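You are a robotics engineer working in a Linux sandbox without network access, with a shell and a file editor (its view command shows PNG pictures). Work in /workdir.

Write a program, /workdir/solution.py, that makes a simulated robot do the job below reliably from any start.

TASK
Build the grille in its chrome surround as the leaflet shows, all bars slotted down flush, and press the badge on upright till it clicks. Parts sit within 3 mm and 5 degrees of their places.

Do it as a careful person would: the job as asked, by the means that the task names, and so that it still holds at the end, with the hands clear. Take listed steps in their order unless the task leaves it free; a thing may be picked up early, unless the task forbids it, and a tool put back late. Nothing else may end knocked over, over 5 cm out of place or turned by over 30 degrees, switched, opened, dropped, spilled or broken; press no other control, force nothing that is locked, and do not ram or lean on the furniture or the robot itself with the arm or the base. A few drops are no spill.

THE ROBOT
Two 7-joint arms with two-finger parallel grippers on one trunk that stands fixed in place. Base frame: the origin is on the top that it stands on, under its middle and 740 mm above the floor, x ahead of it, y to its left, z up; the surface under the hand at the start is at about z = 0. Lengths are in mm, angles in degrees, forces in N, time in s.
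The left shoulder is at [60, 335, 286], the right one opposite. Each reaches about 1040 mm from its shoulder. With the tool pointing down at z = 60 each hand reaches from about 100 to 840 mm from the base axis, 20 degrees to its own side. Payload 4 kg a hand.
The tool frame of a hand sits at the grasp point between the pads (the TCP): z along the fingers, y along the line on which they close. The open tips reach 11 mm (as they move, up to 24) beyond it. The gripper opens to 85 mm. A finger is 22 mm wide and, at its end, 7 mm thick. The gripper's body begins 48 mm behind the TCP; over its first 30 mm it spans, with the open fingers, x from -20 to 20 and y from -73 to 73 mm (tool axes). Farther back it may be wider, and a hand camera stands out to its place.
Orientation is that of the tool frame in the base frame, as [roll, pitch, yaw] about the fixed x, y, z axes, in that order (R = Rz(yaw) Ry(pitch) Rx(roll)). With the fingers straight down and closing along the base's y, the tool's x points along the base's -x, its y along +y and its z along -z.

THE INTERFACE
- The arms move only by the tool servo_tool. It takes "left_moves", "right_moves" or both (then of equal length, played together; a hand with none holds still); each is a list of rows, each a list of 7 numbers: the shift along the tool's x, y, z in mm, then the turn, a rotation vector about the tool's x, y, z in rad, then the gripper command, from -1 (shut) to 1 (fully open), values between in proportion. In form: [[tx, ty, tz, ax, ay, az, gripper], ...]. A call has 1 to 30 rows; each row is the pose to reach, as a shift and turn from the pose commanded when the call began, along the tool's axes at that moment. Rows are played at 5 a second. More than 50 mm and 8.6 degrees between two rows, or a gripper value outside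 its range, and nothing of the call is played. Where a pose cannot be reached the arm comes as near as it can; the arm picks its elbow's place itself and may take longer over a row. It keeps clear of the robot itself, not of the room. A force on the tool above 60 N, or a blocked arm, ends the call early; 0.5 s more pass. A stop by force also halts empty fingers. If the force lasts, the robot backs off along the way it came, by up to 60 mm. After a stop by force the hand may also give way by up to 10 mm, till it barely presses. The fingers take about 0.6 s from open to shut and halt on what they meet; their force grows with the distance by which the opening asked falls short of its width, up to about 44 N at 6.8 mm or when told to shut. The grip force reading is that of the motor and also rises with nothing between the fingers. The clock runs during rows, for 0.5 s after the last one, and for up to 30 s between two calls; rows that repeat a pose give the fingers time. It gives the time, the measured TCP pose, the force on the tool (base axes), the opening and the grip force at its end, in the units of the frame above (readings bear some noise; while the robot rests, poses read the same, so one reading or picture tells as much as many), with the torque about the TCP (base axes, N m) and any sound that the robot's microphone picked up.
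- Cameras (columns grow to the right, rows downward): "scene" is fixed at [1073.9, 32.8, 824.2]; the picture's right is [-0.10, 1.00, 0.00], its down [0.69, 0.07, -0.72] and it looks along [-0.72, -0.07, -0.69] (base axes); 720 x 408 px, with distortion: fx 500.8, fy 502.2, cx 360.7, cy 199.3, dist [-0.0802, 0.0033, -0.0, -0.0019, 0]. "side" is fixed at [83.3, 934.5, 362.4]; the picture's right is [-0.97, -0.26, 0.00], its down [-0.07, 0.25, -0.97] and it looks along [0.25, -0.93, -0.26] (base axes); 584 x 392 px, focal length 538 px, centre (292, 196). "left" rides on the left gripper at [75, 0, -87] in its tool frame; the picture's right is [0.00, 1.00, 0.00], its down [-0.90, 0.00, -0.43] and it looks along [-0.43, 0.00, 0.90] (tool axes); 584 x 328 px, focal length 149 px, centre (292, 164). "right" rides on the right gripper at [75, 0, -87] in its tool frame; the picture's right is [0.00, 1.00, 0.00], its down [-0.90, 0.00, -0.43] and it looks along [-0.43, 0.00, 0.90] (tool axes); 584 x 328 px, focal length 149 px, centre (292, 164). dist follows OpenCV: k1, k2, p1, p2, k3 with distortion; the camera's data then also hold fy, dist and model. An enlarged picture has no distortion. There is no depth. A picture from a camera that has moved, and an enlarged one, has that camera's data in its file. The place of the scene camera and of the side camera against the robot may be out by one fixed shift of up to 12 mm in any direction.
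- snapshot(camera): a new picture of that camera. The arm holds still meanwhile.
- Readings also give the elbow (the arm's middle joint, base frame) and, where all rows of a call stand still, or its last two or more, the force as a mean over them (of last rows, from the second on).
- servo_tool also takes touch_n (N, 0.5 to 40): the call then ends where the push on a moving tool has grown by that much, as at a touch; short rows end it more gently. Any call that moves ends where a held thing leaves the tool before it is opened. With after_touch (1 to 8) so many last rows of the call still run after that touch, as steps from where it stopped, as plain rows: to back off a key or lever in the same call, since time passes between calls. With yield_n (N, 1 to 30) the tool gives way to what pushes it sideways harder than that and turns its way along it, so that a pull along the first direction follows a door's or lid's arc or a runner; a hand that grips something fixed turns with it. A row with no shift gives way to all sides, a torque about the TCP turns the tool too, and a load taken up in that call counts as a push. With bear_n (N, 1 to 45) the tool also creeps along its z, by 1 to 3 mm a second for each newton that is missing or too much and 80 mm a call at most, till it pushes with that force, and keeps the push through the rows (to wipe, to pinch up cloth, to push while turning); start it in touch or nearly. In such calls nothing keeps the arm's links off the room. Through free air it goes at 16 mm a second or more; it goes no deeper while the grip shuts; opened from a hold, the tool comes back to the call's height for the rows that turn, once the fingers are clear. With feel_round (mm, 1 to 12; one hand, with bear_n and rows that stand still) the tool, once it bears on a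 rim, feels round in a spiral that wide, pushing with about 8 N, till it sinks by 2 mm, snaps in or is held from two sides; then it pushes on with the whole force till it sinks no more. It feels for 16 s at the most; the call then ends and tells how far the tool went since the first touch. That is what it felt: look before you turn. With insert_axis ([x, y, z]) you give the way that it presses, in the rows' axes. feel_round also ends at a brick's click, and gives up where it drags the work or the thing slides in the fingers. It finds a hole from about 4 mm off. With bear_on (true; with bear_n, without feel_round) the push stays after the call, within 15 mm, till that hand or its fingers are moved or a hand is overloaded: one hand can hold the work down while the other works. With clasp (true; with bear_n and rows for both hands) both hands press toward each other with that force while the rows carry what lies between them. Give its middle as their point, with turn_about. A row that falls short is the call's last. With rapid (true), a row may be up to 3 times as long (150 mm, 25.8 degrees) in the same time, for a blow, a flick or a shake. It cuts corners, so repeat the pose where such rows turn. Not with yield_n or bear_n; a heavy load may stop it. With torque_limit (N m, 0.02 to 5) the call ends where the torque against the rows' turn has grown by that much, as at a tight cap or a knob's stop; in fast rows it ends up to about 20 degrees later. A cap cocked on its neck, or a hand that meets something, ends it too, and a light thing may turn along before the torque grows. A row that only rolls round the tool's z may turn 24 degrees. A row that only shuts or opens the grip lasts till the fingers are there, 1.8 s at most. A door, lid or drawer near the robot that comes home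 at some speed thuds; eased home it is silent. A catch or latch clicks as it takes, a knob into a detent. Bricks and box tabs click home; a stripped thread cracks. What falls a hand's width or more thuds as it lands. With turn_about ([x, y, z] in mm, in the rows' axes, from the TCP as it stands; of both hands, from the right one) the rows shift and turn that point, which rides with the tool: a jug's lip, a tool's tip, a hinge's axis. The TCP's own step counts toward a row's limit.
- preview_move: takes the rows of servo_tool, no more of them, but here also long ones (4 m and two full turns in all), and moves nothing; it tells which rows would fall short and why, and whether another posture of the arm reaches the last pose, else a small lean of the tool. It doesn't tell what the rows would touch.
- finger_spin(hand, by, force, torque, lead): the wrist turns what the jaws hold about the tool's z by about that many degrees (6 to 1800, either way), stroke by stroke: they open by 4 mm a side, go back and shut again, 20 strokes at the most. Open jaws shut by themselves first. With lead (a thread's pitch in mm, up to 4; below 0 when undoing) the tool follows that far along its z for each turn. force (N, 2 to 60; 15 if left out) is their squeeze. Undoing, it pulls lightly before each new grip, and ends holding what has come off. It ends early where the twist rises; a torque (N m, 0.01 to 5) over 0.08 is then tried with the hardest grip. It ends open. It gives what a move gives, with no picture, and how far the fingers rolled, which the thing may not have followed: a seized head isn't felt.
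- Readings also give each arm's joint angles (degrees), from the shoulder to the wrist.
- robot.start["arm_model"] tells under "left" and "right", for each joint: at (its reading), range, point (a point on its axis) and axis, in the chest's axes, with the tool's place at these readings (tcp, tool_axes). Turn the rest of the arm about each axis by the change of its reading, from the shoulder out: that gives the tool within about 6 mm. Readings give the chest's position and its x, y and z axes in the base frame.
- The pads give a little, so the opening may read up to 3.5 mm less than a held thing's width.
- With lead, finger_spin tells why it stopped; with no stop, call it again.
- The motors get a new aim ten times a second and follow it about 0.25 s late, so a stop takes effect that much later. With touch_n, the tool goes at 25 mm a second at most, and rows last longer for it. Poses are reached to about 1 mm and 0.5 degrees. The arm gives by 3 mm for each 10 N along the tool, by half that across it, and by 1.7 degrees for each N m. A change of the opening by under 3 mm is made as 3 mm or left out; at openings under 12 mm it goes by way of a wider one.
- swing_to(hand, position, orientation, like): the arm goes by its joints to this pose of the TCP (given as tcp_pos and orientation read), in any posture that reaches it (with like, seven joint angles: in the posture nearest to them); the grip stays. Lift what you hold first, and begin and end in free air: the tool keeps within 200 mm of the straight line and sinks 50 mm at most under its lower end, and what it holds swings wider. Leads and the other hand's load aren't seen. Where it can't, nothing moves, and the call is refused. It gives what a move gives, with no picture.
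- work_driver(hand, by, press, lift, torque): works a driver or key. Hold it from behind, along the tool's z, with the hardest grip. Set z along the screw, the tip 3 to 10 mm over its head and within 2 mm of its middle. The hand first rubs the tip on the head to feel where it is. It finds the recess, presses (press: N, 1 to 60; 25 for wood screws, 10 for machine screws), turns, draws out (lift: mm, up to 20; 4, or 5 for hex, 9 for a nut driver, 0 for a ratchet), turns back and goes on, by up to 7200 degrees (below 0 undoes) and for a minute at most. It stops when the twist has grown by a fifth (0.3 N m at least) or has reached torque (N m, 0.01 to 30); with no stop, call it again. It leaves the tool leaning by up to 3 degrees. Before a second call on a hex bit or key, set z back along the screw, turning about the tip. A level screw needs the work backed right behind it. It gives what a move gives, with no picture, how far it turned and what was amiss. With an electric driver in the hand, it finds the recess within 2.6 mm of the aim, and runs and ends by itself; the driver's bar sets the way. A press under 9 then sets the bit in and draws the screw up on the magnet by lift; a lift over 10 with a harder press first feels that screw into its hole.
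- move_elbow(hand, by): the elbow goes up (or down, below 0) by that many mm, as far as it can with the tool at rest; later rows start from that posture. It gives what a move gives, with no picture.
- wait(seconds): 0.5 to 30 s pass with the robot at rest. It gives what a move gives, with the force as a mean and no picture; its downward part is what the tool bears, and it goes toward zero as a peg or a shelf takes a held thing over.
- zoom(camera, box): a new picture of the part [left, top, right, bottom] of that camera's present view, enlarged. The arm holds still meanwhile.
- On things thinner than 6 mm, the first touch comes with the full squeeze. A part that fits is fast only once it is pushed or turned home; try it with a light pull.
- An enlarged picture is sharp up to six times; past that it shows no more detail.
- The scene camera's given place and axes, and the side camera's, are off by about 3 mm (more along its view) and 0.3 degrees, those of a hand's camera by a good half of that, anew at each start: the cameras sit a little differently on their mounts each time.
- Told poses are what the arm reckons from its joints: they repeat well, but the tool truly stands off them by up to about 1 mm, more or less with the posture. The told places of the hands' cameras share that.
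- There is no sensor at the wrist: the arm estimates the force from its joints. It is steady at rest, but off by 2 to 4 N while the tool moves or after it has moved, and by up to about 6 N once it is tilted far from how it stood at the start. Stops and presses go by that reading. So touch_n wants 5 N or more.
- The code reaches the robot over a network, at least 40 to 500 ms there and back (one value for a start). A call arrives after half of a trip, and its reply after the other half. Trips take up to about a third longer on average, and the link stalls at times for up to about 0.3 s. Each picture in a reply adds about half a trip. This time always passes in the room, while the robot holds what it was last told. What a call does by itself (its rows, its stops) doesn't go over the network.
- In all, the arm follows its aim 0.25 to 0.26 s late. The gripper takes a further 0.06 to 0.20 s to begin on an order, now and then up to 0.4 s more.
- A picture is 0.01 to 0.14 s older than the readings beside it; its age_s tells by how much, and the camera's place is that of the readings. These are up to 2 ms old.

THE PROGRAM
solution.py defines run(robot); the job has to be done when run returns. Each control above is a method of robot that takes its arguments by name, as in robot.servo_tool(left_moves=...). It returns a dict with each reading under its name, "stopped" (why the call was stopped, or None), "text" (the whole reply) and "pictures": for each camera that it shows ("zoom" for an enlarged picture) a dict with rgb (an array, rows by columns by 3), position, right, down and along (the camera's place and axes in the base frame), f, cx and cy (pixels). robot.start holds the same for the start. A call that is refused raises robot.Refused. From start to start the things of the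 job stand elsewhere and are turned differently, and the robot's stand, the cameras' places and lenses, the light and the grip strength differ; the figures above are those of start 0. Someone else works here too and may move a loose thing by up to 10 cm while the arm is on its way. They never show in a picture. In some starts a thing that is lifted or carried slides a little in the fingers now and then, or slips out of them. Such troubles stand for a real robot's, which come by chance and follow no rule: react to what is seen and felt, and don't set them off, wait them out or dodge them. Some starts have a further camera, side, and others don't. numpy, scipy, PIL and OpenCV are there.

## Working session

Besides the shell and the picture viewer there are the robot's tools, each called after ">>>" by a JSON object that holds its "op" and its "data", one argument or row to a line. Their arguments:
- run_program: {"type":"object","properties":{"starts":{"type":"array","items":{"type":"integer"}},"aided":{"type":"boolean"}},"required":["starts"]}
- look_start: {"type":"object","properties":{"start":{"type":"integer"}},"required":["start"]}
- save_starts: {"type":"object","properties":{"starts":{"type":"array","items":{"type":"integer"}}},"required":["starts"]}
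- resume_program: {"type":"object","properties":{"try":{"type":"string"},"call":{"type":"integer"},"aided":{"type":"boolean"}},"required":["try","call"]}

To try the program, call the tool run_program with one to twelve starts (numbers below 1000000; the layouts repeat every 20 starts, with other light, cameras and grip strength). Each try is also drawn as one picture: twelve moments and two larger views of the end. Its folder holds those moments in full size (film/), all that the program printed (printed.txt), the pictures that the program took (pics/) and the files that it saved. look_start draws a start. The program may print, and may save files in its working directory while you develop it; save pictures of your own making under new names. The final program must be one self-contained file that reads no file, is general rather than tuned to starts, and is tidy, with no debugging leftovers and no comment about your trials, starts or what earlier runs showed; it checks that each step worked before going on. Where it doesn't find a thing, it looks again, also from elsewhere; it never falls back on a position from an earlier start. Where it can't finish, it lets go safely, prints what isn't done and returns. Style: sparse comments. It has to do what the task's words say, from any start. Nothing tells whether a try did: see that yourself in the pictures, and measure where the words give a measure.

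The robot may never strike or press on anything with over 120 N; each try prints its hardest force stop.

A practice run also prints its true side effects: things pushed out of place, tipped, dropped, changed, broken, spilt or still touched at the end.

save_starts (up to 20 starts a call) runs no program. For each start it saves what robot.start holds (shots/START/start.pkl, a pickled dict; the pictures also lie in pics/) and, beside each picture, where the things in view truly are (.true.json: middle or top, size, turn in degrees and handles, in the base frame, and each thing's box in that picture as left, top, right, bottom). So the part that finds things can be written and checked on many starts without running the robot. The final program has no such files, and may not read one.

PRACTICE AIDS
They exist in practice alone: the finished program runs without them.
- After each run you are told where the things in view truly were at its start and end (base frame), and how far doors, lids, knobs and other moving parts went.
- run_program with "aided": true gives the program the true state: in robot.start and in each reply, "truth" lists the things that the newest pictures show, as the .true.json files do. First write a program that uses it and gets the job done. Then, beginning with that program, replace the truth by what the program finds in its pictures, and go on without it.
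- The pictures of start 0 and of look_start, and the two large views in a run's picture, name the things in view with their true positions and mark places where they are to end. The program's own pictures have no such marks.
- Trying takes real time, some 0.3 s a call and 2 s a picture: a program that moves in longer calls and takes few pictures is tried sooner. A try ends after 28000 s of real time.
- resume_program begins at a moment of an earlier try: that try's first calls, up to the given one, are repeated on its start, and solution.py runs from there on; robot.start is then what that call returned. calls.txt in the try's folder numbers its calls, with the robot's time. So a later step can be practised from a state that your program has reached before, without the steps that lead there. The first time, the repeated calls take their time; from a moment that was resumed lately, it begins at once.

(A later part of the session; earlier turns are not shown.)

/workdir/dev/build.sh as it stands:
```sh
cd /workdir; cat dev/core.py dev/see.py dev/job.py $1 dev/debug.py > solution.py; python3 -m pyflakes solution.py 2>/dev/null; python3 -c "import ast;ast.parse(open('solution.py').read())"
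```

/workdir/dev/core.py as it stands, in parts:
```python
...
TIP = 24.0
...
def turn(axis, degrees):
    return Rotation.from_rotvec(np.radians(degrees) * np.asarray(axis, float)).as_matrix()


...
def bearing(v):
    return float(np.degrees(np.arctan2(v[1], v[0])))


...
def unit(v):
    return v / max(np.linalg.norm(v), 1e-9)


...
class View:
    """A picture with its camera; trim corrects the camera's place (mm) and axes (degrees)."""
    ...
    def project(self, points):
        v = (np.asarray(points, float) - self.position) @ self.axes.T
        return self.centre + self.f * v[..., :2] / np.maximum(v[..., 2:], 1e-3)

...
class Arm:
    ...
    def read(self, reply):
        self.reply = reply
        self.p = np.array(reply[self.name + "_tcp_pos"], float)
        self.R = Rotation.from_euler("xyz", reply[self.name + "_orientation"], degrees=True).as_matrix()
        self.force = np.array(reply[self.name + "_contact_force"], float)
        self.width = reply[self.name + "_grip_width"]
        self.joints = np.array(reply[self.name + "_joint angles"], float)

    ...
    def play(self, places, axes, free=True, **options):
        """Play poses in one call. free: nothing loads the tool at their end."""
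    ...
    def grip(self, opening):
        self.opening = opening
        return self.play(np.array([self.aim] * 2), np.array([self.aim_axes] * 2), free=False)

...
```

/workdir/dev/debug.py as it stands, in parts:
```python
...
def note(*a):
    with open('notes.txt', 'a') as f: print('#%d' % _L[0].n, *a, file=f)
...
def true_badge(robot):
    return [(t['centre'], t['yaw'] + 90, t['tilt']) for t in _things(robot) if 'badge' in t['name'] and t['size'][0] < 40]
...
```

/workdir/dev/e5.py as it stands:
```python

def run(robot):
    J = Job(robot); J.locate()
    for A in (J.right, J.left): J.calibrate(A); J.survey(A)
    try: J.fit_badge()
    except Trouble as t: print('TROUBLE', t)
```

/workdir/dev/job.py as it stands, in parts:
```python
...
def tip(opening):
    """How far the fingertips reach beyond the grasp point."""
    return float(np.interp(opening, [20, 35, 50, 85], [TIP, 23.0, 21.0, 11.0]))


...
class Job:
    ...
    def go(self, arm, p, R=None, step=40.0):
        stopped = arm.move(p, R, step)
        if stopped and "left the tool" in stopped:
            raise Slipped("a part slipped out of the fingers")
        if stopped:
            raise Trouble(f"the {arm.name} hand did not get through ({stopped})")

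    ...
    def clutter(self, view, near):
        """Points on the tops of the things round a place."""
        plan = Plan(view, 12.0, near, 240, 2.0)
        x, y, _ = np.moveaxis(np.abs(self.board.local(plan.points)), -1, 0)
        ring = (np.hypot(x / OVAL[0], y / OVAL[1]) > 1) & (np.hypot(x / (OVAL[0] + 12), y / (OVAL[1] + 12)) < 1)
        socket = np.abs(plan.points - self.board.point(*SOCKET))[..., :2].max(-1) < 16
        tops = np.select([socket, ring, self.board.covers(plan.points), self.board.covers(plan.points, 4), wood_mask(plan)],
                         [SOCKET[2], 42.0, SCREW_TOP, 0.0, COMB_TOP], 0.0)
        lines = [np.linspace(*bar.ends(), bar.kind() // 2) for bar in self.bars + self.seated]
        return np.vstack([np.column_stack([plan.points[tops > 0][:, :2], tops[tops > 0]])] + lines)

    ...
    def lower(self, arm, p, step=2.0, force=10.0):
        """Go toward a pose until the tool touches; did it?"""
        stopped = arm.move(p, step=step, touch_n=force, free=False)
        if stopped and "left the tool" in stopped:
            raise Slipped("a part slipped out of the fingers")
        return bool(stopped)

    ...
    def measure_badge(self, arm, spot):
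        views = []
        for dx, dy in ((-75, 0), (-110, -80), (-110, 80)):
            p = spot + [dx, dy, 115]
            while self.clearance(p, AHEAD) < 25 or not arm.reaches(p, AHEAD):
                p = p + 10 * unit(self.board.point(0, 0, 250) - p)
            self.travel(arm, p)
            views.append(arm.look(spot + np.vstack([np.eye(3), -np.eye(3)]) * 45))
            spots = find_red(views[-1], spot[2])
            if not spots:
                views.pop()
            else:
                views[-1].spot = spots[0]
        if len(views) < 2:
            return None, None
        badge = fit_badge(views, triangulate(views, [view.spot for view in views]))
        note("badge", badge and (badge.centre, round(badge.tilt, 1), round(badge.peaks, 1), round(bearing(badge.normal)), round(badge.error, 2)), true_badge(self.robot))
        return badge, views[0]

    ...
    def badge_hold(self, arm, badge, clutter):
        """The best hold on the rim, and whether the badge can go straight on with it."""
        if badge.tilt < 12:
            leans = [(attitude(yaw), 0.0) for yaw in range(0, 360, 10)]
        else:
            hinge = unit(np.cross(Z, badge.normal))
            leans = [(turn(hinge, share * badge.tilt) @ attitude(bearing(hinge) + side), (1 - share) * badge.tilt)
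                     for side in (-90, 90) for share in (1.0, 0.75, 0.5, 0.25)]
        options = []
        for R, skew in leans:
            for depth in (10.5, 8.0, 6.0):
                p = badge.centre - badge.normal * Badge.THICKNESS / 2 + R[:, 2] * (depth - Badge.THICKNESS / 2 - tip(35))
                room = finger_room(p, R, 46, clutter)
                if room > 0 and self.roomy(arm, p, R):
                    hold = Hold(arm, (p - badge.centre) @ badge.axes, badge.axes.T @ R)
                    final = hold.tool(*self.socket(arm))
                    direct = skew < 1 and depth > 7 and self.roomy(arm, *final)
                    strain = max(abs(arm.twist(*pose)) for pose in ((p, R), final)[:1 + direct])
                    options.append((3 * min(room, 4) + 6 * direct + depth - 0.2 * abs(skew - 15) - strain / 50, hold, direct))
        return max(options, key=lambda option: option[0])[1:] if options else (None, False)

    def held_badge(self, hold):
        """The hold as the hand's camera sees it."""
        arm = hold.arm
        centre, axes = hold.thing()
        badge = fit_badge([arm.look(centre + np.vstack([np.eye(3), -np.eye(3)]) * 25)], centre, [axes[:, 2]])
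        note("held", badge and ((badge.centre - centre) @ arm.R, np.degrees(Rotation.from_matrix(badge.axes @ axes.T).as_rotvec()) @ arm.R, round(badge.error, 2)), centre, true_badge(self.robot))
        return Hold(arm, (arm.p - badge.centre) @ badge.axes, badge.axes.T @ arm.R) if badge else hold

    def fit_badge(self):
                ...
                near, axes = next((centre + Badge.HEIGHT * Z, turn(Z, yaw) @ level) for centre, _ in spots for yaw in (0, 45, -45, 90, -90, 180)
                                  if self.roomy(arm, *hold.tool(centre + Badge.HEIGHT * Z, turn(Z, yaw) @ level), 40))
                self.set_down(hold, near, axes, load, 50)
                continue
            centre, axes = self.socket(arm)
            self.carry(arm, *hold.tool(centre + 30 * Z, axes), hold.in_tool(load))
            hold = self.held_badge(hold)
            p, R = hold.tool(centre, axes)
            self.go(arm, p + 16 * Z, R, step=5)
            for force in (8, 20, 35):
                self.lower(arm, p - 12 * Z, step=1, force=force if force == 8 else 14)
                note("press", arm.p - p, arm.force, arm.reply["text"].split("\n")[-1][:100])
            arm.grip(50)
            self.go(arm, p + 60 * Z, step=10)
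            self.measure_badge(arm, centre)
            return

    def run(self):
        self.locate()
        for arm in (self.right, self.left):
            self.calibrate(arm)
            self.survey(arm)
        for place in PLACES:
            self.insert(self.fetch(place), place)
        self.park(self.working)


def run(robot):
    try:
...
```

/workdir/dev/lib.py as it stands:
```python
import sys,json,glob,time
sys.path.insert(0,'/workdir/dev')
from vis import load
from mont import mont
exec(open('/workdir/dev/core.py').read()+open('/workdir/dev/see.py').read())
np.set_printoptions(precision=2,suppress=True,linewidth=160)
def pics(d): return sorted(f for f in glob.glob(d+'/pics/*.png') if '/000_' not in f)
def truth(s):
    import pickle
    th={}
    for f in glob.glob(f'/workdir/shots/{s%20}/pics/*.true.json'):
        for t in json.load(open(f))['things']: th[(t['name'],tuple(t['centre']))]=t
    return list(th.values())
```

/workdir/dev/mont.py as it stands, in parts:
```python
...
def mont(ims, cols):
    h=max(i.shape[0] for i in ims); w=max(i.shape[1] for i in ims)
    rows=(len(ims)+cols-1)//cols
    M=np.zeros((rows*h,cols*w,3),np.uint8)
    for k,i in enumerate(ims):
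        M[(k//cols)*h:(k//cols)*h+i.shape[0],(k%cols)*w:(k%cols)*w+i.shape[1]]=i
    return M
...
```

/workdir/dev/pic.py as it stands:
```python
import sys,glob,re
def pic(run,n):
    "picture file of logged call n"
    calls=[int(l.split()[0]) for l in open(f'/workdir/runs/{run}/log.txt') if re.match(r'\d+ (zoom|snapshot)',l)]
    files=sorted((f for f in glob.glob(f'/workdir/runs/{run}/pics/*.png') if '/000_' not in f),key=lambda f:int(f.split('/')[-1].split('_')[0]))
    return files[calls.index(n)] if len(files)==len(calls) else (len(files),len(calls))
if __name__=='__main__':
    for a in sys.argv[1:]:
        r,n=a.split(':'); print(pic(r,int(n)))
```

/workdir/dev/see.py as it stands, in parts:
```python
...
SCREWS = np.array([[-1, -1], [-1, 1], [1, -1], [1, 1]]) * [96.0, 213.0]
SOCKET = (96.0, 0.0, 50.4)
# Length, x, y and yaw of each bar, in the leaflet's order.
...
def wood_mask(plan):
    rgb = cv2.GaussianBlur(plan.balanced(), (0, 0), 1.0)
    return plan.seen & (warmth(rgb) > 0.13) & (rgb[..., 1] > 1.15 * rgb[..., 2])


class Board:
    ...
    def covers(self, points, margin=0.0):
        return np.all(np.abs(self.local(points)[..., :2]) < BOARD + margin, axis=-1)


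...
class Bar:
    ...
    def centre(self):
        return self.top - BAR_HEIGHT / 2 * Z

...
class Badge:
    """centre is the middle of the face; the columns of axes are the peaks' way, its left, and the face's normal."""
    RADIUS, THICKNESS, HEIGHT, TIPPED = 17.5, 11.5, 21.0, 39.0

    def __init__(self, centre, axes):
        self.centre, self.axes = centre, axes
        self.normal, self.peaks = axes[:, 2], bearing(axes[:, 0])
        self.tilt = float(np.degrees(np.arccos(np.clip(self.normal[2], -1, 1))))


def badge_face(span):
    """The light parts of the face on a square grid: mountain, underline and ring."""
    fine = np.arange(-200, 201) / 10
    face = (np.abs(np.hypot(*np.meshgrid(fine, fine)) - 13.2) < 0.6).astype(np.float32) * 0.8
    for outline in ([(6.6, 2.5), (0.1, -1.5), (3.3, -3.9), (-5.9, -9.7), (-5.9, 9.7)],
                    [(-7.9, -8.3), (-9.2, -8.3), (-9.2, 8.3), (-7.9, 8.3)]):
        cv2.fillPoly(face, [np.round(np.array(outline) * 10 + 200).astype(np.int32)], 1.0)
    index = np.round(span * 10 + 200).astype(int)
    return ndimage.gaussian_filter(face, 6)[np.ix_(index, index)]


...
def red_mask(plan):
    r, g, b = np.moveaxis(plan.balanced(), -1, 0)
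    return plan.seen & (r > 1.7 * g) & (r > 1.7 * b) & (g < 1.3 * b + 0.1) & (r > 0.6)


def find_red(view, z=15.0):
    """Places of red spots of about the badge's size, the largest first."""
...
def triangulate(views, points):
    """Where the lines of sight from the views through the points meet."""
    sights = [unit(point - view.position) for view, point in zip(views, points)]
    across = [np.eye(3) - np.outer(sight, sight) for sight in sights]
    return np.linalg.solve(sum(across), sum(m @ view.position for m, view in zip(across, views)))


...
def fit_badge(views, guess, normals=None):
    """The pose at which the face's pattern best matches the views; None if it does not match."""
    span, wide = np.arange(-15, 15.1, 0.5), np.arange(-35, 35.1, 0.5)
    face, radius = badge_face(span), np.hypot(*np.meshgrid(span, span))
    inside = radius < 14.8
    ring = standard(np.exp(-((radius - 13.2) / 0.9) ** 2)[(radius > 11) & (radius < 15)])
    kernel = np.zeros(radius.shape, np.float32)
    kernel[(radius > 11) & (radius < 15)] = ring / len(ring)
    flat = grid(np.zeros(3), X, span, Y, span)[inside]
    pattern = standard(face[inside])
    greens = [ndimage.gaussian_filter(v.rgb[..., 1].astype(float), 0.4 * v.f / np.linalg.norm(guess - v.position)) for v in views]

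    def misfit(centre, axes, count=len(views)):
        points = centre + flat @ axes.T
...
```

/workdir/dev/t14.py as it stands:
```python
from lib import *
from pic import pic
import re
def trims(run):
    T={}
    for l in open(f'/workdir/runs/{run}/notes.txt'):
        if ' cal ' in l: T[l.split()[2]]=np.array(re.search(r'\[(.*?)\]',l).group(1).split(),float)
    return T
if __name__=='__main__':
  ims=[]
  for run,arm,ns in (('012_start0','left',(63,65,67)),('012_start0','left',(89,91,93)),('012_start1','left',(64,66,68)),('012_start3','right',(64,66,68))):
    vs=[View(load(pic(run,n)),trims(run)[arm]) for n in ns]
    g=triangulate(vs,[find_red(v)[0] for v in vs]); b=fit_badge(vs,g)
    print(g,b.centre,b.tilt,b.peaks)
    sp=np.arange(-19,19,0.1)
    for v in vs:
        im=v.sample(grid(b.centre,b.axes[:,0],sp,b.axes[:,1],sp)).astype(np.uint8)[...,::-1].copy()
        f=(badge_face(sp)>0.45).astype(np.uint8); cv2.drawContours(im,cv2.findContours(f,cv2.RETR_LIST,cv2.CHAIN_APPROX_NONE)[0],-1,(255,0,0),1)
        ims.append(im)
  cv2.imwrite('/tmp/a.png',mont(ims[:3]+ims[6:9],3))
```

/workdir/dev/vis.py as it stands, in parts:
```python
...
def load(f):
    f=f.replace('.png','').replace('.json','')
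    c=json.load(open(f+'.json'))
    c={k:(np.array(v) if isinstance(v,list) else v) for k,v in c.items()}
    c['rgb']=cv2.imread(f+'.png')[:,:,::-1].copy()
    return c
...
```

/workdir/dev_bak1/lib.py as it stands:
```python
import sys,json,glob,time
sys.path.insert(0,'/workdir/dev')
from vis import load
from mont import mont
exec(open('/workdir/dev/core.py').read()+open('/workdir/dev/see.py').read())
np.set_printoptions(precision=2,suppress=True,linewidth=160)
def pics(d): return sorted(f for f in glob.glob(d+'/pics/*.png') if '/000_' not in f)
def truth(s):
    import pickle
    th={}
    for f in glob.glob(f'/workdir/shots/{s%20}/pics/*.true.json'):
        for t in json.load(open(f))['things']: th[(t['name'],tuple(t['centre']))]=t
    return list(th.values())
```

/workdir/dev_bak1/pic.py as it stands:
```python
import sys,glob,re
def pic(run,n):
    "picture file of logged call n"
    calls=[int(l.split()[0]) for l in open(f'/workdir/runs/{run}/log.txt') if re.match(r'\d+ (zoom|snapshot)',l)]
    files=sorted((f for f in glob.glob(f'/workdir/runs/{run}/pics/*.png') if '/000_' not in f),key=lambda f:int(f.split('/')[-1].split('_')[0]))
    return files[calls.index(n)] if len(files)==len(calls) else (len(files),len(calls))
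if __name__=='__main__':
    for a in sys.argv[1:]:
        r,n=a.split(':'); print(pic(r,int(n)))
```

View /tmp/a.png

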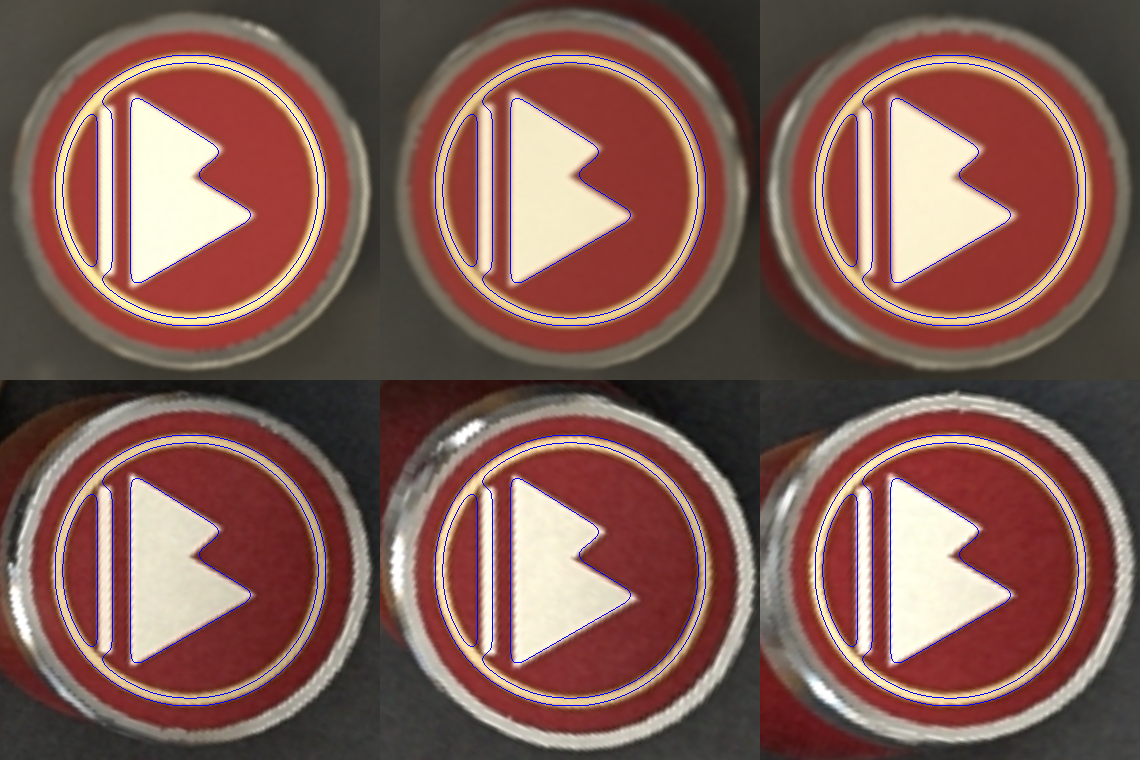

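```bash
cd /workdir; python3 - <<'E'
s=open('dev/job.py').read()
s=s.replace('''        tops = np.select([socket, ring, self.board.covers(plan.points), self.board.covers(plan.points, 4), wood_mask(plan)],''','''        wood = ndimage.binary_opening(wood_mask(plan) & ~red_mask(plan), np.ones((3, 3)))
        tops = np.select([socket, ring, self.board.covers(plan.points), self.board.covers(plan.points, 4), wood],''')
s=s.replace('''        note("badge", badge and (badge.centre, round(badge.tilt, 1), round(badge.peaks, 1), round(bearing(badge.normal)), round(badge.error, 2)), true_badge(self.robot))
        return badge, views[0]''','''        note("badge", badge and (badge.centre, round(badge.tilt, 1), round(badge.peaks, 1), round(bearing(badge.normal)), round(float(badge.error), 2)), true_badge(self.robot))
        return badge and badge.at_rest(views[0]), views[0]''')
s=s.replace("round(badge.error, 2)), centre,","round(float(badge.error), 2)), centre,")
open('dev/job.py','w').write(s)
s=open('dev/see.py').read()
s=s.replace('''        self.tilt = float(np.degrees(np.arccos(np.clip(self.normal[2], -1, 1))))
''','''        self.tilt = float(np.degrees(np.arccos(np.clip(self.normal[2], -1, 1))))

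    def at_rest(self, view):
        """The same, with the height and tilt that it must have if it rests on the bench."""
        for tilt, z in ((0.0, self.HEIGHT), (self.TIPPED, 20.2)):
            if abs(self.tilt - tilt) < 6 and abs(self.centre[2] - z) < 4:
                sight = self.centre - view.position
                return Badge(self.centre + sight * (z - self.centre[2]) / sight[2],
                             turn(unit(np.cross(Z, self.normal)), tilt - self.tilt) @ self.axes)
        return self
''').replace("17.5, 11.5, 21.0, 39.0","17.5, 11.5, 21.3, 39.5")
open('dev/see.py','w').write(s)
E
sed -i 's/J.calibrate(A); J.survey(A)/J.calibrate(A)/' dev/e5.py; sh dev/build.sh dev/e5.py; python3 -c "
import json,glob
print([[t['size'] for f in glob.glob('/workdir/shots/%d/pics/*scene.true.json'%s) for t in json.load(open(f))['things'] if 'badge' in t['name']] for s in range(20)])"
```

```text
[[[35.0, 35.0, 21.0]], [[35.0, 35.0, 21.0]], [[35.0, 35.0, 21.0]], [[35.0, 35.0, 21.0]], [[35.0, 35.0, 21.0]], [[35.0, 35.0, 21.0]], [[35.0, 35.0, 21.0]], [[35.0, 35.0, 21.0]], [[35.0, 35.0, 21.0]], [[35.0, 35.0, 21.0]], [[35.0, 35.0, 21.0]], [[35.0, 35.0, 21.0]], [[35.0, 35.0, 21.0]], [[35.0, 35.0, 21.0]], [[35.0, 35.0, 21.0]], [[35.0, 35.0, 21.0]], [[35.0, 35.0, 21.0]], [[35.0, 35.0, 21.0]], [[35.0, 35.0, 21.0]], [[35.0, 35.0, 21.0]]]
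```

>>> {"op": "run_program", "data": {
  "starts": [0,1,3],
  "aided": true
}}

```text
start 0: the program ran to its end; ended at 169 s after 82 calls; force stops 0; side effects: none; picture: runs/013_start0/film.png
truly, at the start (base frame, mm): long grille bar middle [461.0, -306.0, 20.0], turned 0.0 degrees; long grille bar middle [461.0, -339.0, 20.0], turned 0.0 degrees; long grille bar middle [461.0, -372.0, 20.0], turned 0.0 degrees; long grille bar middle [461.0, -405.0, 20.0], turned 0.0 degrees; grille cross bar middle [257.0, 369.0, 20.0], turned -20.0 degrees; grille cross bar middle [246.0, 338.0, 20.0], turned -20.0 degrees; grille cross bar middle [234.0, 307.0, 20.0], turned -20.0 degrees; grille cross bar middle [223.0, 276.0, 20.0], turned -20.0 degrees; grille cross bar middle [522.0, 347.0, 20.0], turned 12.0 degrees; grille cross bar middle [528.0, 315.0, 20.0], turned 12.0 degrees; grille cross bar middle [535.0, 282.0, 20.0], turned 12.0 degrees; grille cross bar middle [542.0, 250.0, 20.0], turned 12.0 degrees; grille badge middle [497.0, 109.0, 11.0], turned -145.0 degrees; drilled block middle [505.0, -170.0, 9.0], turned -90.0 degrees; slotted block middle [461.0, -355.0, 9.0], turned 0.0 degrees; grille leaflet middle [646.0, -3.0, 133.0], turned -89.0 degrees
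truly, at the end (base frame, mm): long grille bar middle [461.0, -306.0, 20.0], turned 0.0 degrees; long grille bar middle [461.0, -339.0, 20.0], turned 0.0 degrees; long grille bar middle [461.0, -372.0, 20.0], turned 0.0 degrees; long grille bar middle [461.0, -405.0, 20.0], turned 0.0 degrees; grille cross bar middle [257.0, 369.0, 20.0], turned -20.0 degrees; grille cross bar middle [246.0, 338.0, 20.0], turned -20.0 degrees; grille cross bar middle [234.0, 307.0, 20.0], turned -20.0 degrees; grille cross bar middle [223.0, 276.0, 20.0], turned -20.0 degrees; grille cross bar middle [522.0, 347.0, 20.0], turned 12.0 degrees; grille cross bar middle [528.0, 315.0, 20.0], turned 12.0 degrees; grille cross bar middle [535.0, 282.0, 20.0], turned 12.0 degrees; grille cross bar middle [542.0, 250.0, 20.0], turned 12.0 degrees; grille badge middle [431.0, 0.0, 50.0], turned -91.0 degrees; slotted block middle [240.0, 323.0, 9.0], turned -20.0 degrees; grille leaflet middle [646.0, -3.0, 133.0], turned -89.0 degrees; slotted block middle [532.0, 299.0, 9.0], turned 12.0 degrees

start 1: the program ran to its end; ended at 236 s after 111 calls; force stops 0; side effects: none; picture: runs/013_start1/film.png
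truly, at the start (base frame, mm): long grille bar middle [307.0, -389.0, 20.0], turned 16.0 degrees; long grille bar middle [316.0, -420.0, 20.0], turned 16.0 degrees; long grille bar middle [324.0, -452.0, 20.0], turned 16.0 degrees; long grille bar middle [333.0, -484.0, 20.0], turned 16.0 degrees; grille cross bar middle [237.0, 349.0, 20.0], turned 7.0 degrees; grille cross bar middle [241.0, 316.0, 20.0], turned 7.0 degrees; grille cross bar middle [245.0, 283.0, 20.0], turned 7.0 degrees; grille cross bar middle [249.0, 250.0, 20.0], turned 7.0 degrees; grille cross bar middle [490.0, 329.0, 20.0], turned -27.0 degrees; grille cross bar middle [475.0, 300.0, 20.0], turned -27.0 degrees; grille cross bar middle [460.0, 271.0, 20.0], turned -27.0 degrees; grille cross bar middle [445.0, 241.0, 20.0], turned -27.0 degrees; grille badge middle [409.0, -3.0, 10.0], turned -107.0 degrees; grille leaflet middle [598.0, -28.0, 133.0], turned -90.0 degrees; drilled block middle [455.0, -220.0, 9.0], turned -90.0 degrees; slotted block middle [467.0, 285.0, 9.0], turned -27.0 degrees
truly, at the end (base frame, mm): long grille bar middle [307.0, -389.0, 20.0], turned 16.0 degrees; long grille bar middle [316.0, -420.0, 20.0], turned 16.0 degrees; long grille bar middle [324.0, -452.0, 20.0], turned 16.0 degrees; long grille bar middle [333.0, -484.0, 20.0], turned 16.0 degrees; grille cross bar middle [237.0, 349.0, 20.0], turned 7.0 degrees; grille cross bar middle [241.0, 316.0, 20.0], turned 7.0 degrees; grille cross bar middle [245.0, 283.0, 20.0], turned 7.0 degrees; grille cross bar middle [249.0, 250.0, 20.0], turned 7.0 degrees; grille cross bar middle [490.0, 329.0, 20.0], turned -27.0 degrees; grille cross bar middle [475.0, 300.0, 20.0], turned -27.0 degrees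; grille cross bar middle [460.0, 271.0, 20.0], turned -27.0 degrees; grille cross bar middle [445.0, 241.0, 20.0], turned -27.0 degrees; grille badge middle [381.0, -53.0, 56.0], turned -89.0 degrees; slotted block middle [243.0, 300.0, 9.0], turned 7.0 degrees; grille leaflet middle [598.0, -28.0, 133.0], turned -90.0 degrees; drilled block middle [455.0, -220.0, 9.0], turned -90.0 degrees

start 3: the program ran to its end; ended at 197 s after 110 calls; force stops 0; side effects: none; picture: runs/013_start3/film.png
truly, at the start (base frame, mm): long grille bar middle [532.0, -434.0, 20.0], turned 10.0 degrees; long grille bar middle [538.0, -466.0, 20.0], turned 10.0 degrees; long grille bar middle [544.0, -499.0, 20.0], turned 10.0 degrees; long grille bar middle [550.0, -531.0, 20.0], turned 10.0 degrees; grille cross bar middle [223.0, 222.0, 20.0], turned -6.0 degrees; grille cross bar middle [220.0, 189.0, 20.0], turned -6.0 degrees; grille cross bar middle [216.0, 156.0, 20.0], turned -6.0 degrees; grille cross bar middle [213.0, 123.0, 20.0], turned -6.0 degrees; grille cross bar middle [370.0, 289.0, 20.0], turned 0.0 degrees; grille cross bar middle [369.0, 256.0, 20.0], turned 0.0 degrees; grille cross bar middle [369.0, 223.0, 20.0], turned 0.0 degrees; grille cross bar middle [369.0, 190.0, 20.0], turned 0.0 degrees; grille badge middle [464.0, -279.0, 10.0], turned 114.0 degrees; grille leaflet middle [647.0, -136.0, 133.0], turned -91.0 degrees; slotted block middle [541.0, -482.0, 9.0], turned 10.0 degrees; drilled block middle [505.0, -320.0, 9.0], turned -90.0 degrees
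truly, at the end (base frame, mm): long grille bar middle [532.0, -434.0, 20.0], turned 10.0 degrees; long grille bar middle [538.0, -466.0, 20.0], turned 10.0 degrees; long grille bar middle [544.0, -499.0, 20.0], turned 10.0 degrees; long grille bar middle [550.0, -531.0, 20.0], turned 10.0 degrees; grille cross bar middle [223.0, 222.0, 20.0], turned -6.0 degrees; grille cross bar middle [220.0, 189.0, 20.0], turned -6.0 degrees; grille cross bar middle [216.0, 156.0, 20.0], turned -6.0 degrees; grille cross bar middle [213.0, 123.0, 20.0], turned -6.0 degrees; grille cross bar middle [370.0, 289.0, 20.0], turned 0.0 degrees; grille cross bar middle [369.0, 256.0, 20.0], turned 0.0 degrees; grille cross bar middle [369.0, 223.0, 20.0], turned 0.0 degrees; grille cross bar middle [369.0, 190.0, 20.0], turned 0.0 degrees; grille badge middle [431.0, -150.0, 50.0], turned -79.0 degrees; slotted block middle [218.0, 173.0, 9.0], turned -6.0 degrees; grille leaflet middle [647.0, -136.0, 133.0], turned -91.0 degrees; drilled block middle [505.0, -321.0, 9.0], turned -89.0 degrees
```

```bash
cd /workdir; for s in 0 1 3; do grep -v -E "cal|survey|leaflet" runs/013_start$s/notes.txt | sed 's/array//g'; done
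```

```text
#59 badge (([498.27, 108.56,  22.76]), 2.5, -54.7, -21, 0.07) [([497.0, 109.0, 11.0], -55.0, 0)]
#59 hold ('left', ([ 0. ,  0. , 12.5]), -230, np.True_)
#65 grip 34.8 [-1.7 -0.9 -0.6]
#67 held (([-1.95,  0.1 ,  0.97]), ([-0.34, -0.13, -0.25]), 0.05) [498.  108.5  95.6] [([497.0, 109.0, 84.0], -55.0, 0)]
#69 held (([ 0.34, -0.08, -0.33]), ([-0.13,  0.02, -0.13]), 0.07) [431.93  -1.05  92.42] [([433.0, 0.0, 82.0], 0.0, 0)]
#71 press [-0.73 -0.13 -1.55] [-3.  -0.9 -0.8] stopped in row 22 (left hand): the force on the tool changed by as much as was asked; the commanded 
#72 press [-0.73 -0.13 -1.55] [-3.6  0.   0.7] stopped in row 9 (left hand): the force on the tool changed by as much as was asked; the commanded p
#73 press [-0.73 -0.23 -1.65] [-3.6  0.  -0.7] stopped in row 9 (left hand): the force on the tool changed by as much as was asked; the commanded p
#82 badge (([431.82,  -0.79,  61.99]), 3.5, -0.6, -3, 0.07) [([431.0, 0.0, 50.0], -1.0, 0)]
#60 badge (([415.08,  -4.27,  20.71]), 40.0, -22.4, -8, 0.06) [([409.0, -3.0, 10.0], -17.0, 39)]
#60 hold ('left', ([-8.85, -1.74, 10.11]), -188, False)
#69 grip 34.4 [ 0.  -0.2  0.1]
#71 held (([-0.86,  0.12,  2.06]), ([-1.24,  0.23, -1.52]), 0.09) [414.92  -3.73  95.76] [([410.0, -2.0, 85.0], -17.0, 38)]
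#74 set down [ 0.31 -0.7  -1.57] [-0.9  1.   1.1]
#88 badge (([449.56, -62.89,  22.87]), 3.7, -18.4, -5, 0.09) [([449.0, -63.0, 11.0], -18.0, 0)]
#88 hold ('right', ([ 0. ,  0. , 12.5]), -150, np.True_)
#94 grip 34.9 [ 0.5  0.2 -1.1]
#96 held (([-2.15, -0.29,  0.59]), ([-0.64, -0.89, -0.52]), 0.06) [450.33 -63.41  95.  ] [([450.0, -64.0, 84.0], -19.0, 0)]
#98 held (([ 0.5 ,  0.23, -0.04]), ([0.17, 0.02, 0.4 ]), 0.04) [380.53 -49.48  92.08] [([382.0, -48.0, 82.0], -1.0, 1)]
#100 press [ 0.28 -0.13  7.33] [ 1.1 -0.9 -0.8] stopped in row 15 (right hand): the force on the tool changed by as much as was asked; the commanded
#101 press [ 0.28 -0.13  7.33] [ 0.8 -0.8 -1.3] stopped in row 8 (right hand): the force on the tool changed by as much as was asked; the commanded 
#102 press [ 0.18 -0.13  7.33] [ 0.7 -0.8 -1.4] stopped in row 8 (right hand): the force on the tool changed by as much as was asked; the commanded 
#111 badge (([380.98, -56.58,  67.3 ]), 24.0, 1.2, -87, 0.1) [([381.0, -53.0, 56.0], 1.0, 23)]
#60 badge (([ 469.69, -279.95,   20.63]), 40.1, -141.6, -3, 0.1) [([464.0, -279.0, 10.0], 204.0, 39)]
#60 hold ('right', ([ 7.47, -5.05, 10.11]), -183, False)
#69 grip 34.3 [0.2 1.1 1. ]
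#71 held (([-1.15,  0.46,  2.34]), ([ 1.72, -0.59,  1.47]), 0.06) [ 470.09 -279.77   95.86] [([464.0, -279.0, 85.0], 204.0, 39)]
#74 set down [ 0.01  0.07 -1.  ] [-0.3  0.7  1. ]
#86 badge (([ 502.07, -191.11,   22.86]), 3.9, -150.0, 13, 0.11) [([502.0, -190.0, 11.0], 210.0, 0)]
#86 hold ('right', ([ 0. , -0. , 12.5]), -230, np.True_)
#92 grip 34.3 [0.5 0.5 1.2]
#94 held (([-2.6 ,  0.59,  0.78]), ([ 0.57, -0.75,  0.03]), 0.05) [ 501.77 -191.3    95.1 ] [([502.0, -190.0, 84.0], 210.0, 0)]
#97 held (([-0.17, -0.37, -0.24]), ([ 0.19, -0.12,  0.04]), 0.05) [ 430.5  -150.81   91.81] [([429.0, -148.0, 82.0], 0.0, 1)]
#99 press [0.22 0.14 7.22] [ 1.8 -0.5  0.9] stopped in row 14 (right hand): the force on the tool changed by as much as was asked; the commanded
#100 press [0.32 0.14 7.22] [ 2.4 -0.1  0.5] stopped in row 8 (right hand): the force on the tool changed by as much as was asked; the commanded 
#101 press [0.22 0.64 7.22] [ 1.5 -0.1  0.7] stopped in row 8 (right hand): the force on the tool changed by as much as was asked; the commanded 
#110 badge (([ 430.83, -151.11,   62.47]), 3.6, 11.1, 8, 0.11) [([431.0, -150.0, 50.0], 11.0, 0)]
```

```bash
cd /workdir/dev; cat > t15.py <<'E'
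from t14 import *
import re
def pose(run,n):
    L=[l for l in open(f'/workdir/runs/{run}/log.txt') if re.match(r'\d+ servo',l) and int(l.split()[0])<n][-1]
    p,o=[np.array(eval(re.search(k+r'(\[.*?\])',L).group(1))) for k in (' p',' o')]
    return p,Rotation.from_euler('xyz',o,degrees=True).as_matrix()
if __name__=='__main__':
  ims=[]
  for run,arm,n in (('013_start0','left',67),('013_start1','right',96),('013_start3','right',94)):
    v=View(load(pic(run,n)),trims(run)[arm]); p,R=pose(run,n); print(trims(run)[arm],(v.position-p)@R,v.f,v.centre)
    im=cv2.resize(v.rgb[...,::-1],None,fx=1.3,fy=1.3)
    a=np.linspace(0,6.283,60); C=np.column_stack([np.cos(a),np.sin(a),0*a])
    def dots(P,c):
        for u in v.project(p+np.array(P)@R.T)*1.3: cv2.circle(im,(int(u[0]),int(u[1])),1,c,-1)
    dots(C*13.2+[0,0,12.5],(255,0,0)); dots(C*17.5+[0,0,24],(0,255,0)); dots(C*17.5+[0,0,14],(255,255,0))
    for y in(-17.4,17.4): dots([[11,y,z] for z in range(0,24)]+[[x,y,23] for x in range(-11,11)],(0,255,255))
    ims.append(im[:,120:640])
  cv2.imwrite('/tmp/a.png',mont(ims,3))
E
python3 t15.py; grep -E "^(71|72|73) " ../runs/013_start0/log.txt | cut -c1-700;  grep -E "^(100) " ../runs/013_start1/log.txt | cut -c1-700
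```

```text
[ 0.95  1.22  1.23 -0.07  0.07  0.15] [ 73.63   0.91 -86.21] 891.2 [300.1 -26.4]
[-1.66  2.   -1.34 -0.08  0.08 -0.08] [ 74.13  -1.96 -88.94] 892.0 [298.9 -17.9]
[-0.03  0.75 -2.06 -0.14 -0.03 -0.08] [ 75.65  -0.16 -89.11] 891.2 [300.1 -26.4]
71 servo 148.9 l p[432.4, -0.7, 73.5] o[-179.4, 0.0, 4.3] F[-3.0, -0.9, -0.8] w34.8 g43.6 j[33, 42, -14, 93, 13, 47, -57] {'touch_n': 8} stopped in row 22 (left hand): the force on the tool changed by as much as was asked; the commanded pose now lies on the row's line, as far along as the tool got ["stopped in row 22 (left hand): the force on the tool changed by as much as was asked; the commanded pose now lies on the row's line, as far along as the tool got"]
72 servo 151.5 l p[432.4, -0.7, 73.5] o[-179.4, 0.0, 4.3] F[-3.6, 0.0, 0.7] w34.8 g43.4 j[33, 42, -14, 93, 13, 47, -57] {'touch_n': 14} stopped in row 9 (left hand): the force on the tool changed by as much as was asked; the commanded pose now lies on the row's line, as far along as the tool got ["stopped in row 9 (left hand): the force on the tool changed by as much as was asked; the commanded pose now lies on the row's line, as far along as the tool got"]
73 servo 154.1 l p[432.4, -0.8, 73.4] o[-179.4, -0.1, 4.3] F[-3.6, 0.0, -0.7] w34.8 g44.0 j[33, 42, -14, 93, 13, 47, -57] {'touch_n': 14} stopped in row 9 (left hand): the force on the tool changed by as much as was asked; the commanded pose now lies on the row's line, as far along as the tool got ["stopped in row 9 (left hand): the force on the tool changed by as much as was asked; the commanded pose now lies on the row's line, as far along as the tool got"]
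100 servo 214.6 r p[382.4, -48.8, 82.3] o[-179.5, -1.0, 47.9] F[1.1, -0.9, -0.8] w34.9 g41.9 j[17, 38, -34, 108, 30, 42, -21] {'touch_n': 8} stopped in row 15 (right hand): the force on the tool changed by as much as was asked; the commanded pose now lies on the row's line, as far along as the tool got ["stopped in row 15 (right hand): the force on the tool changed by as much as was asked; the commanded pose now lies on the row's line, as far along as the tool got"]
```

View /tmp/a.png

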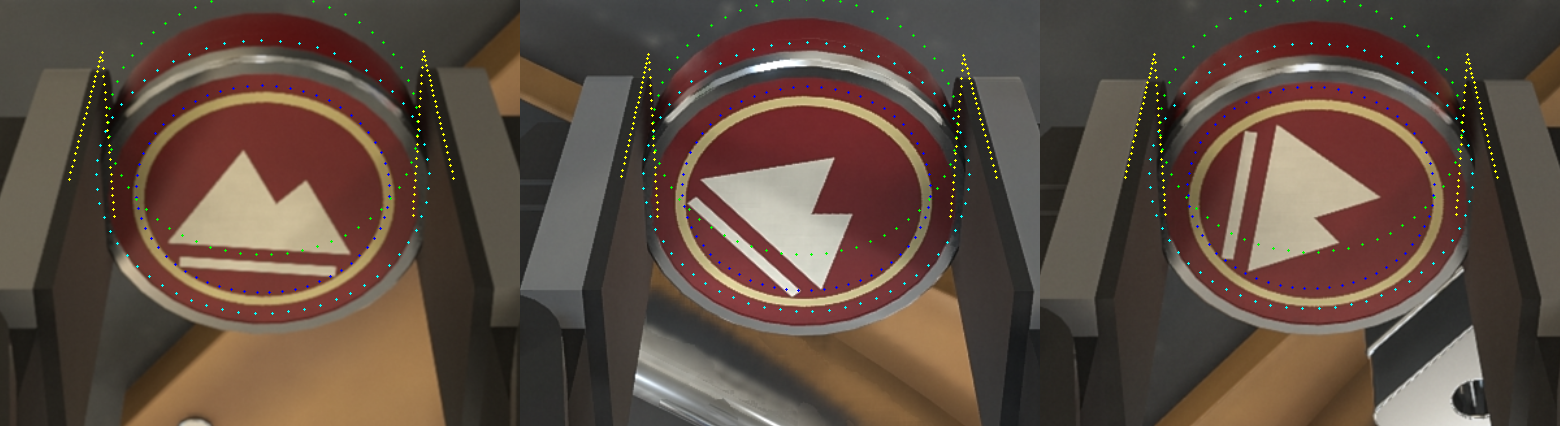

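```bash
cd /workdir/dev; cat > t16.py <<'E'
from t15 import *
import t14, lib
base=lib.badge_face
for sc in (1.0,0.985,0.97,0.955):
  lib.badge_face=lambda span: base(span/sc)
  print(sc)
  for run,arm,ns in (('013_start0','left',(55,57,59)),('013_start1','right',(84,86,88)),('013_start3','right',(82,84,86)),('013_start3','right',(106,108,110)),('013_start1','left',(56,58,60))):
    vs=[View(load(pic(run,n)),trims(run)[arm]) for n in ns]
    g=triangulate(vs,[find_red(v)[0] for v in vs]); b=fit_badge(vs,g)
    print('  ',b.centre,round(b.tilt,1),round(b.error,3),end='')
  print()
  for run,arm,n in (('013_start0','left',67),('013_start1','right',96),('013_start3','right',94)):
    v=View(load(pic(run,n)),trims(run)[arm]); p,R=pose(run,n); b=fit_badge([v],p+12*R[:,2],[Z]); print('  ',(b.centre-p)@R,round(b.tilt,1),end='')
  print()
E
python3 t16.py
```

```text
1.0
   [498.25 108.56  22.75] 2.4 0.073   [449.55 -62.89  22.87] 3.7 0.093   [ 502.05 -191.11   22.86] 3.9 0.11   [ 430.81 -151.11   62.47] 3.6 0.111   [415.08  -4.28  20.71] 40.0 0.06
   [-1.98  0.09 13.49] 0.4   [-2.21 -0.29 13.15] 1.1   [-2.57  0.6  13.22] 0.9
0.985
   [498.19 108.59  22.92] 0.5 0.054   [449.5  -62.89  23.01] 1.1 0.071   [ 502.05 -191.1    22.94] 1.8 0.095   [ 430.77 -151.1    62.6 ] 0.7 0.082   [415.07  -4.28  20.78] 39.1 0.049
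   [-0.78  0.1  11.91] 0.4   [-1.05 -0.31 11.6 ] 1.2   [-1.39  0.59 11.67] 1.0
0.97
   [498.14 108.62  23.08] 1.8 0.071   [449.44 -62.87  23.15] 0.9 0.086   [ 502.05 -191.09   23.02] 0.5 0.116   [ 430.71 -151.1    62.74] 1.7 0.091   [415.06  -4.29  20.87] 38.1 0.057
   [ 0.32  0.12 10.44] 0.4   [ 0.11 -0.34 10.04] 1.1   [-0.21  0.57 10.13] 0.9
0.955
   [498.08 108.66  23.25] 3.2 0.122   [449.38 -62.85  23.33] 2.2 0.14   [ 502.07 -191.08   23.11] 1.2 0.174   [ 430.64 -151.1    62.9 ] 3.2 0.14   [415.05  -4.29  20.96] 37.2 0.08
   [1.45 0.13 8.96] 0.4   [ 1.22 -0.37  8.56] 1.1   [0.95 0.56 8.61] 0.9
```

```bash
cd /workdir; python3 - <<'E'
s=open('dev/see.py').read()
s=s.replace("17.5, 11.5, 21.3, 39.5","17.5, 13.0, 23.0, 38.7").replace("(self.TIPPED, 20.2)","(self.TIPPED, 20.8)")
s=s.replace("- 13.2) < 0.6","- 12.9) < 0.6").replace("(radius - 13.2)","(radius - 12.9)")
s=s.replace("[(6.6, 2.5), (0.1, -1.5), (3.3, -3.9), (-5.9, -9.7), (-5.9, 9.7)]","[(6.4, 2.4), (0.1, -1.5), (3.2, -3.8), (-5.7, -9.5), (-5.7, 9.5)]")
s=s.replace("[(-7.9, -8.3), (-9.2, -8.3), (-9.2, 8.3), (-7.9, 8.3)]","[(-7.7, -8.1), (-9.0, -8.1), (-9.0, 8.1), (-7.7, 8.1)]")
s=s.replace("radius < 14.8","radius < 14.5").replace("SOCKET = (96.0, 0.0, 50.4)","SOCKET = (96.0, 0.0, 49.5)")
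open('dev/see.py','w').write(s)
s=open('dev/job.py').read()
s=s.replace('''            for depth in (10.5, 8.0, 6.0):
                p = badge.centre - badge.normal * Badge.THICKNESS / 2 + R[:, 2] * (depth - Badge.THICKNESS / 2 - tip(35))''','''            for depth in (12.5, 10.0, 7.5):
                p = badge.centre - badge.normal * 7.5 + R[:, 2] * (depth - 7.5 - tip(35))''').replace("depth > 7 and","depth > 9 and")
old=s[s.index("            self.go(arm, p + 16 * Z, R, step=5)"):s.index("            self.measure_badge(arm, centre)")]
new='''            self.go(arm, p + 16 * Z, R, step=5)
            self.lower(arm, p + 3 * Z, step=1, force=6)
            note("touch", arm.p - p)
            arm.play(np.array([arm.aim] * 10), np.array([arm.aim_axes] * 10), free=False, bear_n=40, feel_round=4)
            note("press", arm.p - p, arm.force, [l for l in arm.reply["text"].split("\\n") if not l.startswith(("left", "right", "chest", "clock"))], [k for k in arm.reply if not k.startswith(("left", "right"))])
            arm.aim, arm.aim_axes = arm.p, arm.R
            arm.grip(50)
            self.go(arm, p + 60 * Z, step=10)
            note("again", arm.p - p)
            arm.grip(0)
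            self.go(arm, centre + (TIP + 8) * Z, step=10)
            self.lower(arm, centre + (TIP - 3) * Z, step=1, force=6)
            note("touch", arm.p - centre - TIP * Z)
            arm.play(np.array([arm.aim] * 15), np.array([arm.aim_axes] * 15), free=False, bear_n=45)
            note("press", arm.p - centre - TIP * Z, arm.force, [l for l in arm.reply["text"].split("\\n") if not l.startswith(("left", "right", "chest", "clock"))])
            arm.aim, arm.aim_axes = arm.p, arm.R
            self.go(arm, p + 60 * Z, step=10)
'''
s=s.replace(old,new)
open('dev/job.py','w').write(s)
E
sh dev/build.sh dev/e5.py
```

```text
(no output)
```

>>> {"op": "run_program", "data": {
  "starts": [2,4],
  "aided": true
}}

```text
start 2: the program ran to its end; ended at 169 s after 80 calls; force stops 0; side effects: none; picture: runs/014_start2/film.png
truly, at the start (base frame, mm): long grille bar middle [410.0, -429.0, 20.0], turned -5.0 degrees; long grille bar middle [407.0, -462.0, 20.0], turned -5.0 degrees; long grille bar middle [404.0, -495.0, 20.0], turned -5.0 degrees; long grille bar middle [401.0, -528.0, 20.0], turned -5.0 degrees; grille cross bar middle [185.0, 272.0, 20.0], turned 30.0 degrees; grille cross bar middle [201.0, 244.0, 20.0], turned 30.0 degrees; grille cross bar middle [218.0, 215.0, 20.0], turned 30.0 degrees; grille cross bar middle [235.0, 187.0, 20.0], turned 30.0 degrees; grille cross bar middle [444.0, 302.0, 20.0], turned -34.0 degrees; grille cross bar middle [426.0, 274.0, 20.0], turned -34.0 degrees; grille cross bar middle [408.0, 247.0, 20.0], turned -34.0 degrees; grille cross bar middle [389.0, 220.0, 20.0], turned -34.0 degrees; grille badge middle [469.0, -55.0, 11.0], turned 180.0 degrees; drilled block middle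 [505.0, -270.0, 9.0], turned -90.0 degrees; slotted block middle [417.0, 261.0, 9.0], turned -34.0 degrees; grille leaflet middle [646.0, -156.0, 133.0], turned -90.0 degrees
truly, at the end (base frame, mm): long grille bar middle [410.0, -429.0, 20.0], turned -5.0 degrees; long grille bar middle [407.0, -462.0, 20.0], turned -5.0 degrees; long grille bar middle [404.0, -495.0, 20.0], turned -5.0 degrees; long grille bar middle [401.0, -528.0, 20.0], turned -5.0 degrees; grille cross bar middle [185.0, 272.0, 20.0], turned 30.0 degrees; grille cross bar middle [201.0, 244.0, 20.0], turned 30.0 degrees; grille cross bar middle [218.0, 215.0, 20.0], turned 30.0 degrees; grille cross bar middle [235.0, 187.0, 20.0], turned 30.0 degrees; grille cross bar middle [444.0, 302.0, 20.0], turned -34.0 degrees; grille cross bar middle [426.0, 274.0, 20.0], turned -34.0 degrees; grille cross bar middle [408.0, 247.0, 20.0], turned -34.0 degrees; grille cross bar middle [389.0, 220.0, 20.0], turned -34.0 degrees; grille badge middle [431.0, -100.0, 49.0], turned -90.0 degrees; drilled block middle [505.0, -270.0, 9.0], turned -90.0 degrees; grille leaflet middle [646.0, -156.0, 133.0], turned -90.0 degrees; slotted block middle [405.0, -479.0, 9.0], turned -5.0 degrees
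TROUBLE the left hand did not get through (the arm fell short)

start 4: the program ran to its end; ended at 203 s after 80 calls; force stops 0; side effects: none; picture: runs/014_start4/film.png
truly, at the start (base frame, mm): long grille bar middle [368.0, -329.0, 20.0], turned 22.0 degrees; long grille bar middle [380.0, -360.0, 20.0], turned 22.0 degrees; long grille bar middle [392.0, -390.0, 20.0], turned 22.0 degrees; long grille bar middle [405.0, -421.0, 20.0], turned 22.0 degrees; grille cross bar middle [227.0, 392.0, 20.0], turned 27.0 degrees; grille cross bar middle [242.0, 363.0, 20.0], turned 27.0 degrees; grille cross bar middle [257.0, 334.0, 20.0], turned 27.0 degrees; grille cross bar middle [272.0, 304.0, 20.0], turned 27.0 degrees; grille cross bar middle [505.0, 407.0, 20.0], turned -29.0 degrees; grille cross bar middle [489.0, 378.0, 20.0], turned -29.0 degrees; grille cross bar middle [472.0, 349.0, 20.0], turned -29.0 degrees; grille cross bar middle [456.0, 321.0, 20.0], turned -29.0 degrees; grille badge middle [474.0, -114.0, 10.0], turned 48.0 degrees; drilled block middle [506.0, -134.0, 9.0], turned -96.0 degrees; grille leaflet middle [655.0, -19.0, 133.0], turned -88.0 degrees; slotted block middle [386.0, -375.0, 9.0], turned 22.0 degrees
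truly, at the end (base frame, mm): long grille bar middle [368.0, -329.0, 20.0], turned 22.0 degrees; long grille bar middle [380.0, -360.0, 20.0], turned 22.0 degrees; long grille bar middle [392.0, -390.0, 20.0], turned 22.0 degrees; long grille bar middle [405.0, -421.0, 20.0], turned 22.0 degrees; grille cross bar middle [227.0, 392.0, 20.0], turned 27.0 degrees; grille cross bar middle [242.0, 363.0, 20.0], turned 27.0 degrees; grille cross bar middle [257.0, 334.0, 20.0], turned 27.0 degrees; grille cross bar middle [272.0, 304.0, 20.0], turned 27.0 degrees; grille cross bar middle [505.0, 407.0, 20.0], turned -29.0 degrees; grille cross bar middle [489.0, 378.0, 20.0], turned -29.0 degrees; grille cross bar middle [472.0, 349.0, 20.0], turned -29.0 degrees; grille cross bar middle [456.0, 321.0, 20.0], turned -29.0 degrees; grille badge middle [431.0, 0.0, 49.0], turned -88.0 degrees; drilled block middle [506.0, -134.0, 9.0], turned -96.0 degrees; grille leaflet middle [655.0, -19.0, 133.0], turned -88.0 degrees; slotted block middle [481.0, 364.0, 9.0], turned -29.0 degrees
TROUBLE the right hand did not get through (the arm fell short)
```

```bash
cd /workdir; for s in 2 4; do grep -v -E "cal|survey|leaflet" runs/014_start$s/notes.txt | sed 's/array//g'; done
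```

```text
#59 badge (([469.1 , -55.04,  23.05]), 0.6, -90.0, 159, 0.07) [([469.0, -55.0, 11.0], 270.0, 0)]
#59 hold ('left', ([ 0. ,  0. , 10.5]), 20, np.True_)
#66 grip 34.8 [0.5 0.6 0.5]
#68 held (([-0.47,  0.29, -0.  ]), ([ 0.26, -1.13,  0.23]), 0.06) [469.38 -55.29  95.2 ] [([469.0, -55.0, 83.0], 270.0, 0)]
#70 held (([ 0.12, -0.32, -0.15]), ([-0.02, -0.04,  0.06]), 0.07) [ 431.34 -100.06   92.3 ] [([432.0, -101.0, 80.0], 0.0, 1)]
#72 touch [-0.17  0.55  3.15]
#73 press [-0.27  0.65 -1.65] [ 0.   0.9 -1.9] ['the left tool went since the first touch: [-0.3, 0.3, -1.4]', 'heard: snap', 'stopped in row 10 (left hand): it sank and bears again, or is held from two sides; the commanded pose is now the measured one'] ['stopped', 'text', 'clock', 'the left tool went since the first touch', 'chest position', 'chest axes', 'heard', 'stopped in row 10 (left hand)', 'truth', 'pictures']
#75 again [ 0.33 -0.05 61.25]
#78 touch [ 0.39  0.11 -3.2 ]
#79 press [ 0.29 -0.19 -3.7 ] [-8.5 14.7 45.8] []
#58 badge (([ 467.29, -112.65,   20.11]), 38.0, 124.9, 174, 0.07) [([474.0, -114.0, 10.0], 138.0, 39)]
#58 hold ('right', ([-0., -0., 13.]), -6, np.True_)
#65 grip 34.8 [-1.6  0.3 -0.3]
#67 held (([2.26, 0.17, 0.37]), ([-1.16, -0.91, -0.19]), 0.09) [ 467.08 -112.47   95.55] [([474.0, -113.0, 84.0], 138.0, 39)]
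#70 held (([ 0.24,  0.03, -0.46]), ([0.11, 0.24, 0.06]), 0.04) [430.71   0.12  92.47] [([431.0, 0.0, 80.0], -1.0, 1)]
#72 touch [ 0.21 -0.55  3.02]
#73 press [ 0.51 -0.65 -0.48] [-2.1 -2.2 10.8] ['the right tool went since the first touch: [0.1, -0.3, -0.1]'] ['stopped', 'text', 'clock', 'the right tool went since the first touch', 'chest position', 'chest axes', 'truth', 'pictures']
#75 again [-1.19 -0.25 54.42]
#78 touch [-0.33 -0.66 -2.8 ]
#79 press [-0.53 -0.66 -4.2 ] [ -8.2 -10.8  44.9] ['heard: snap']
```

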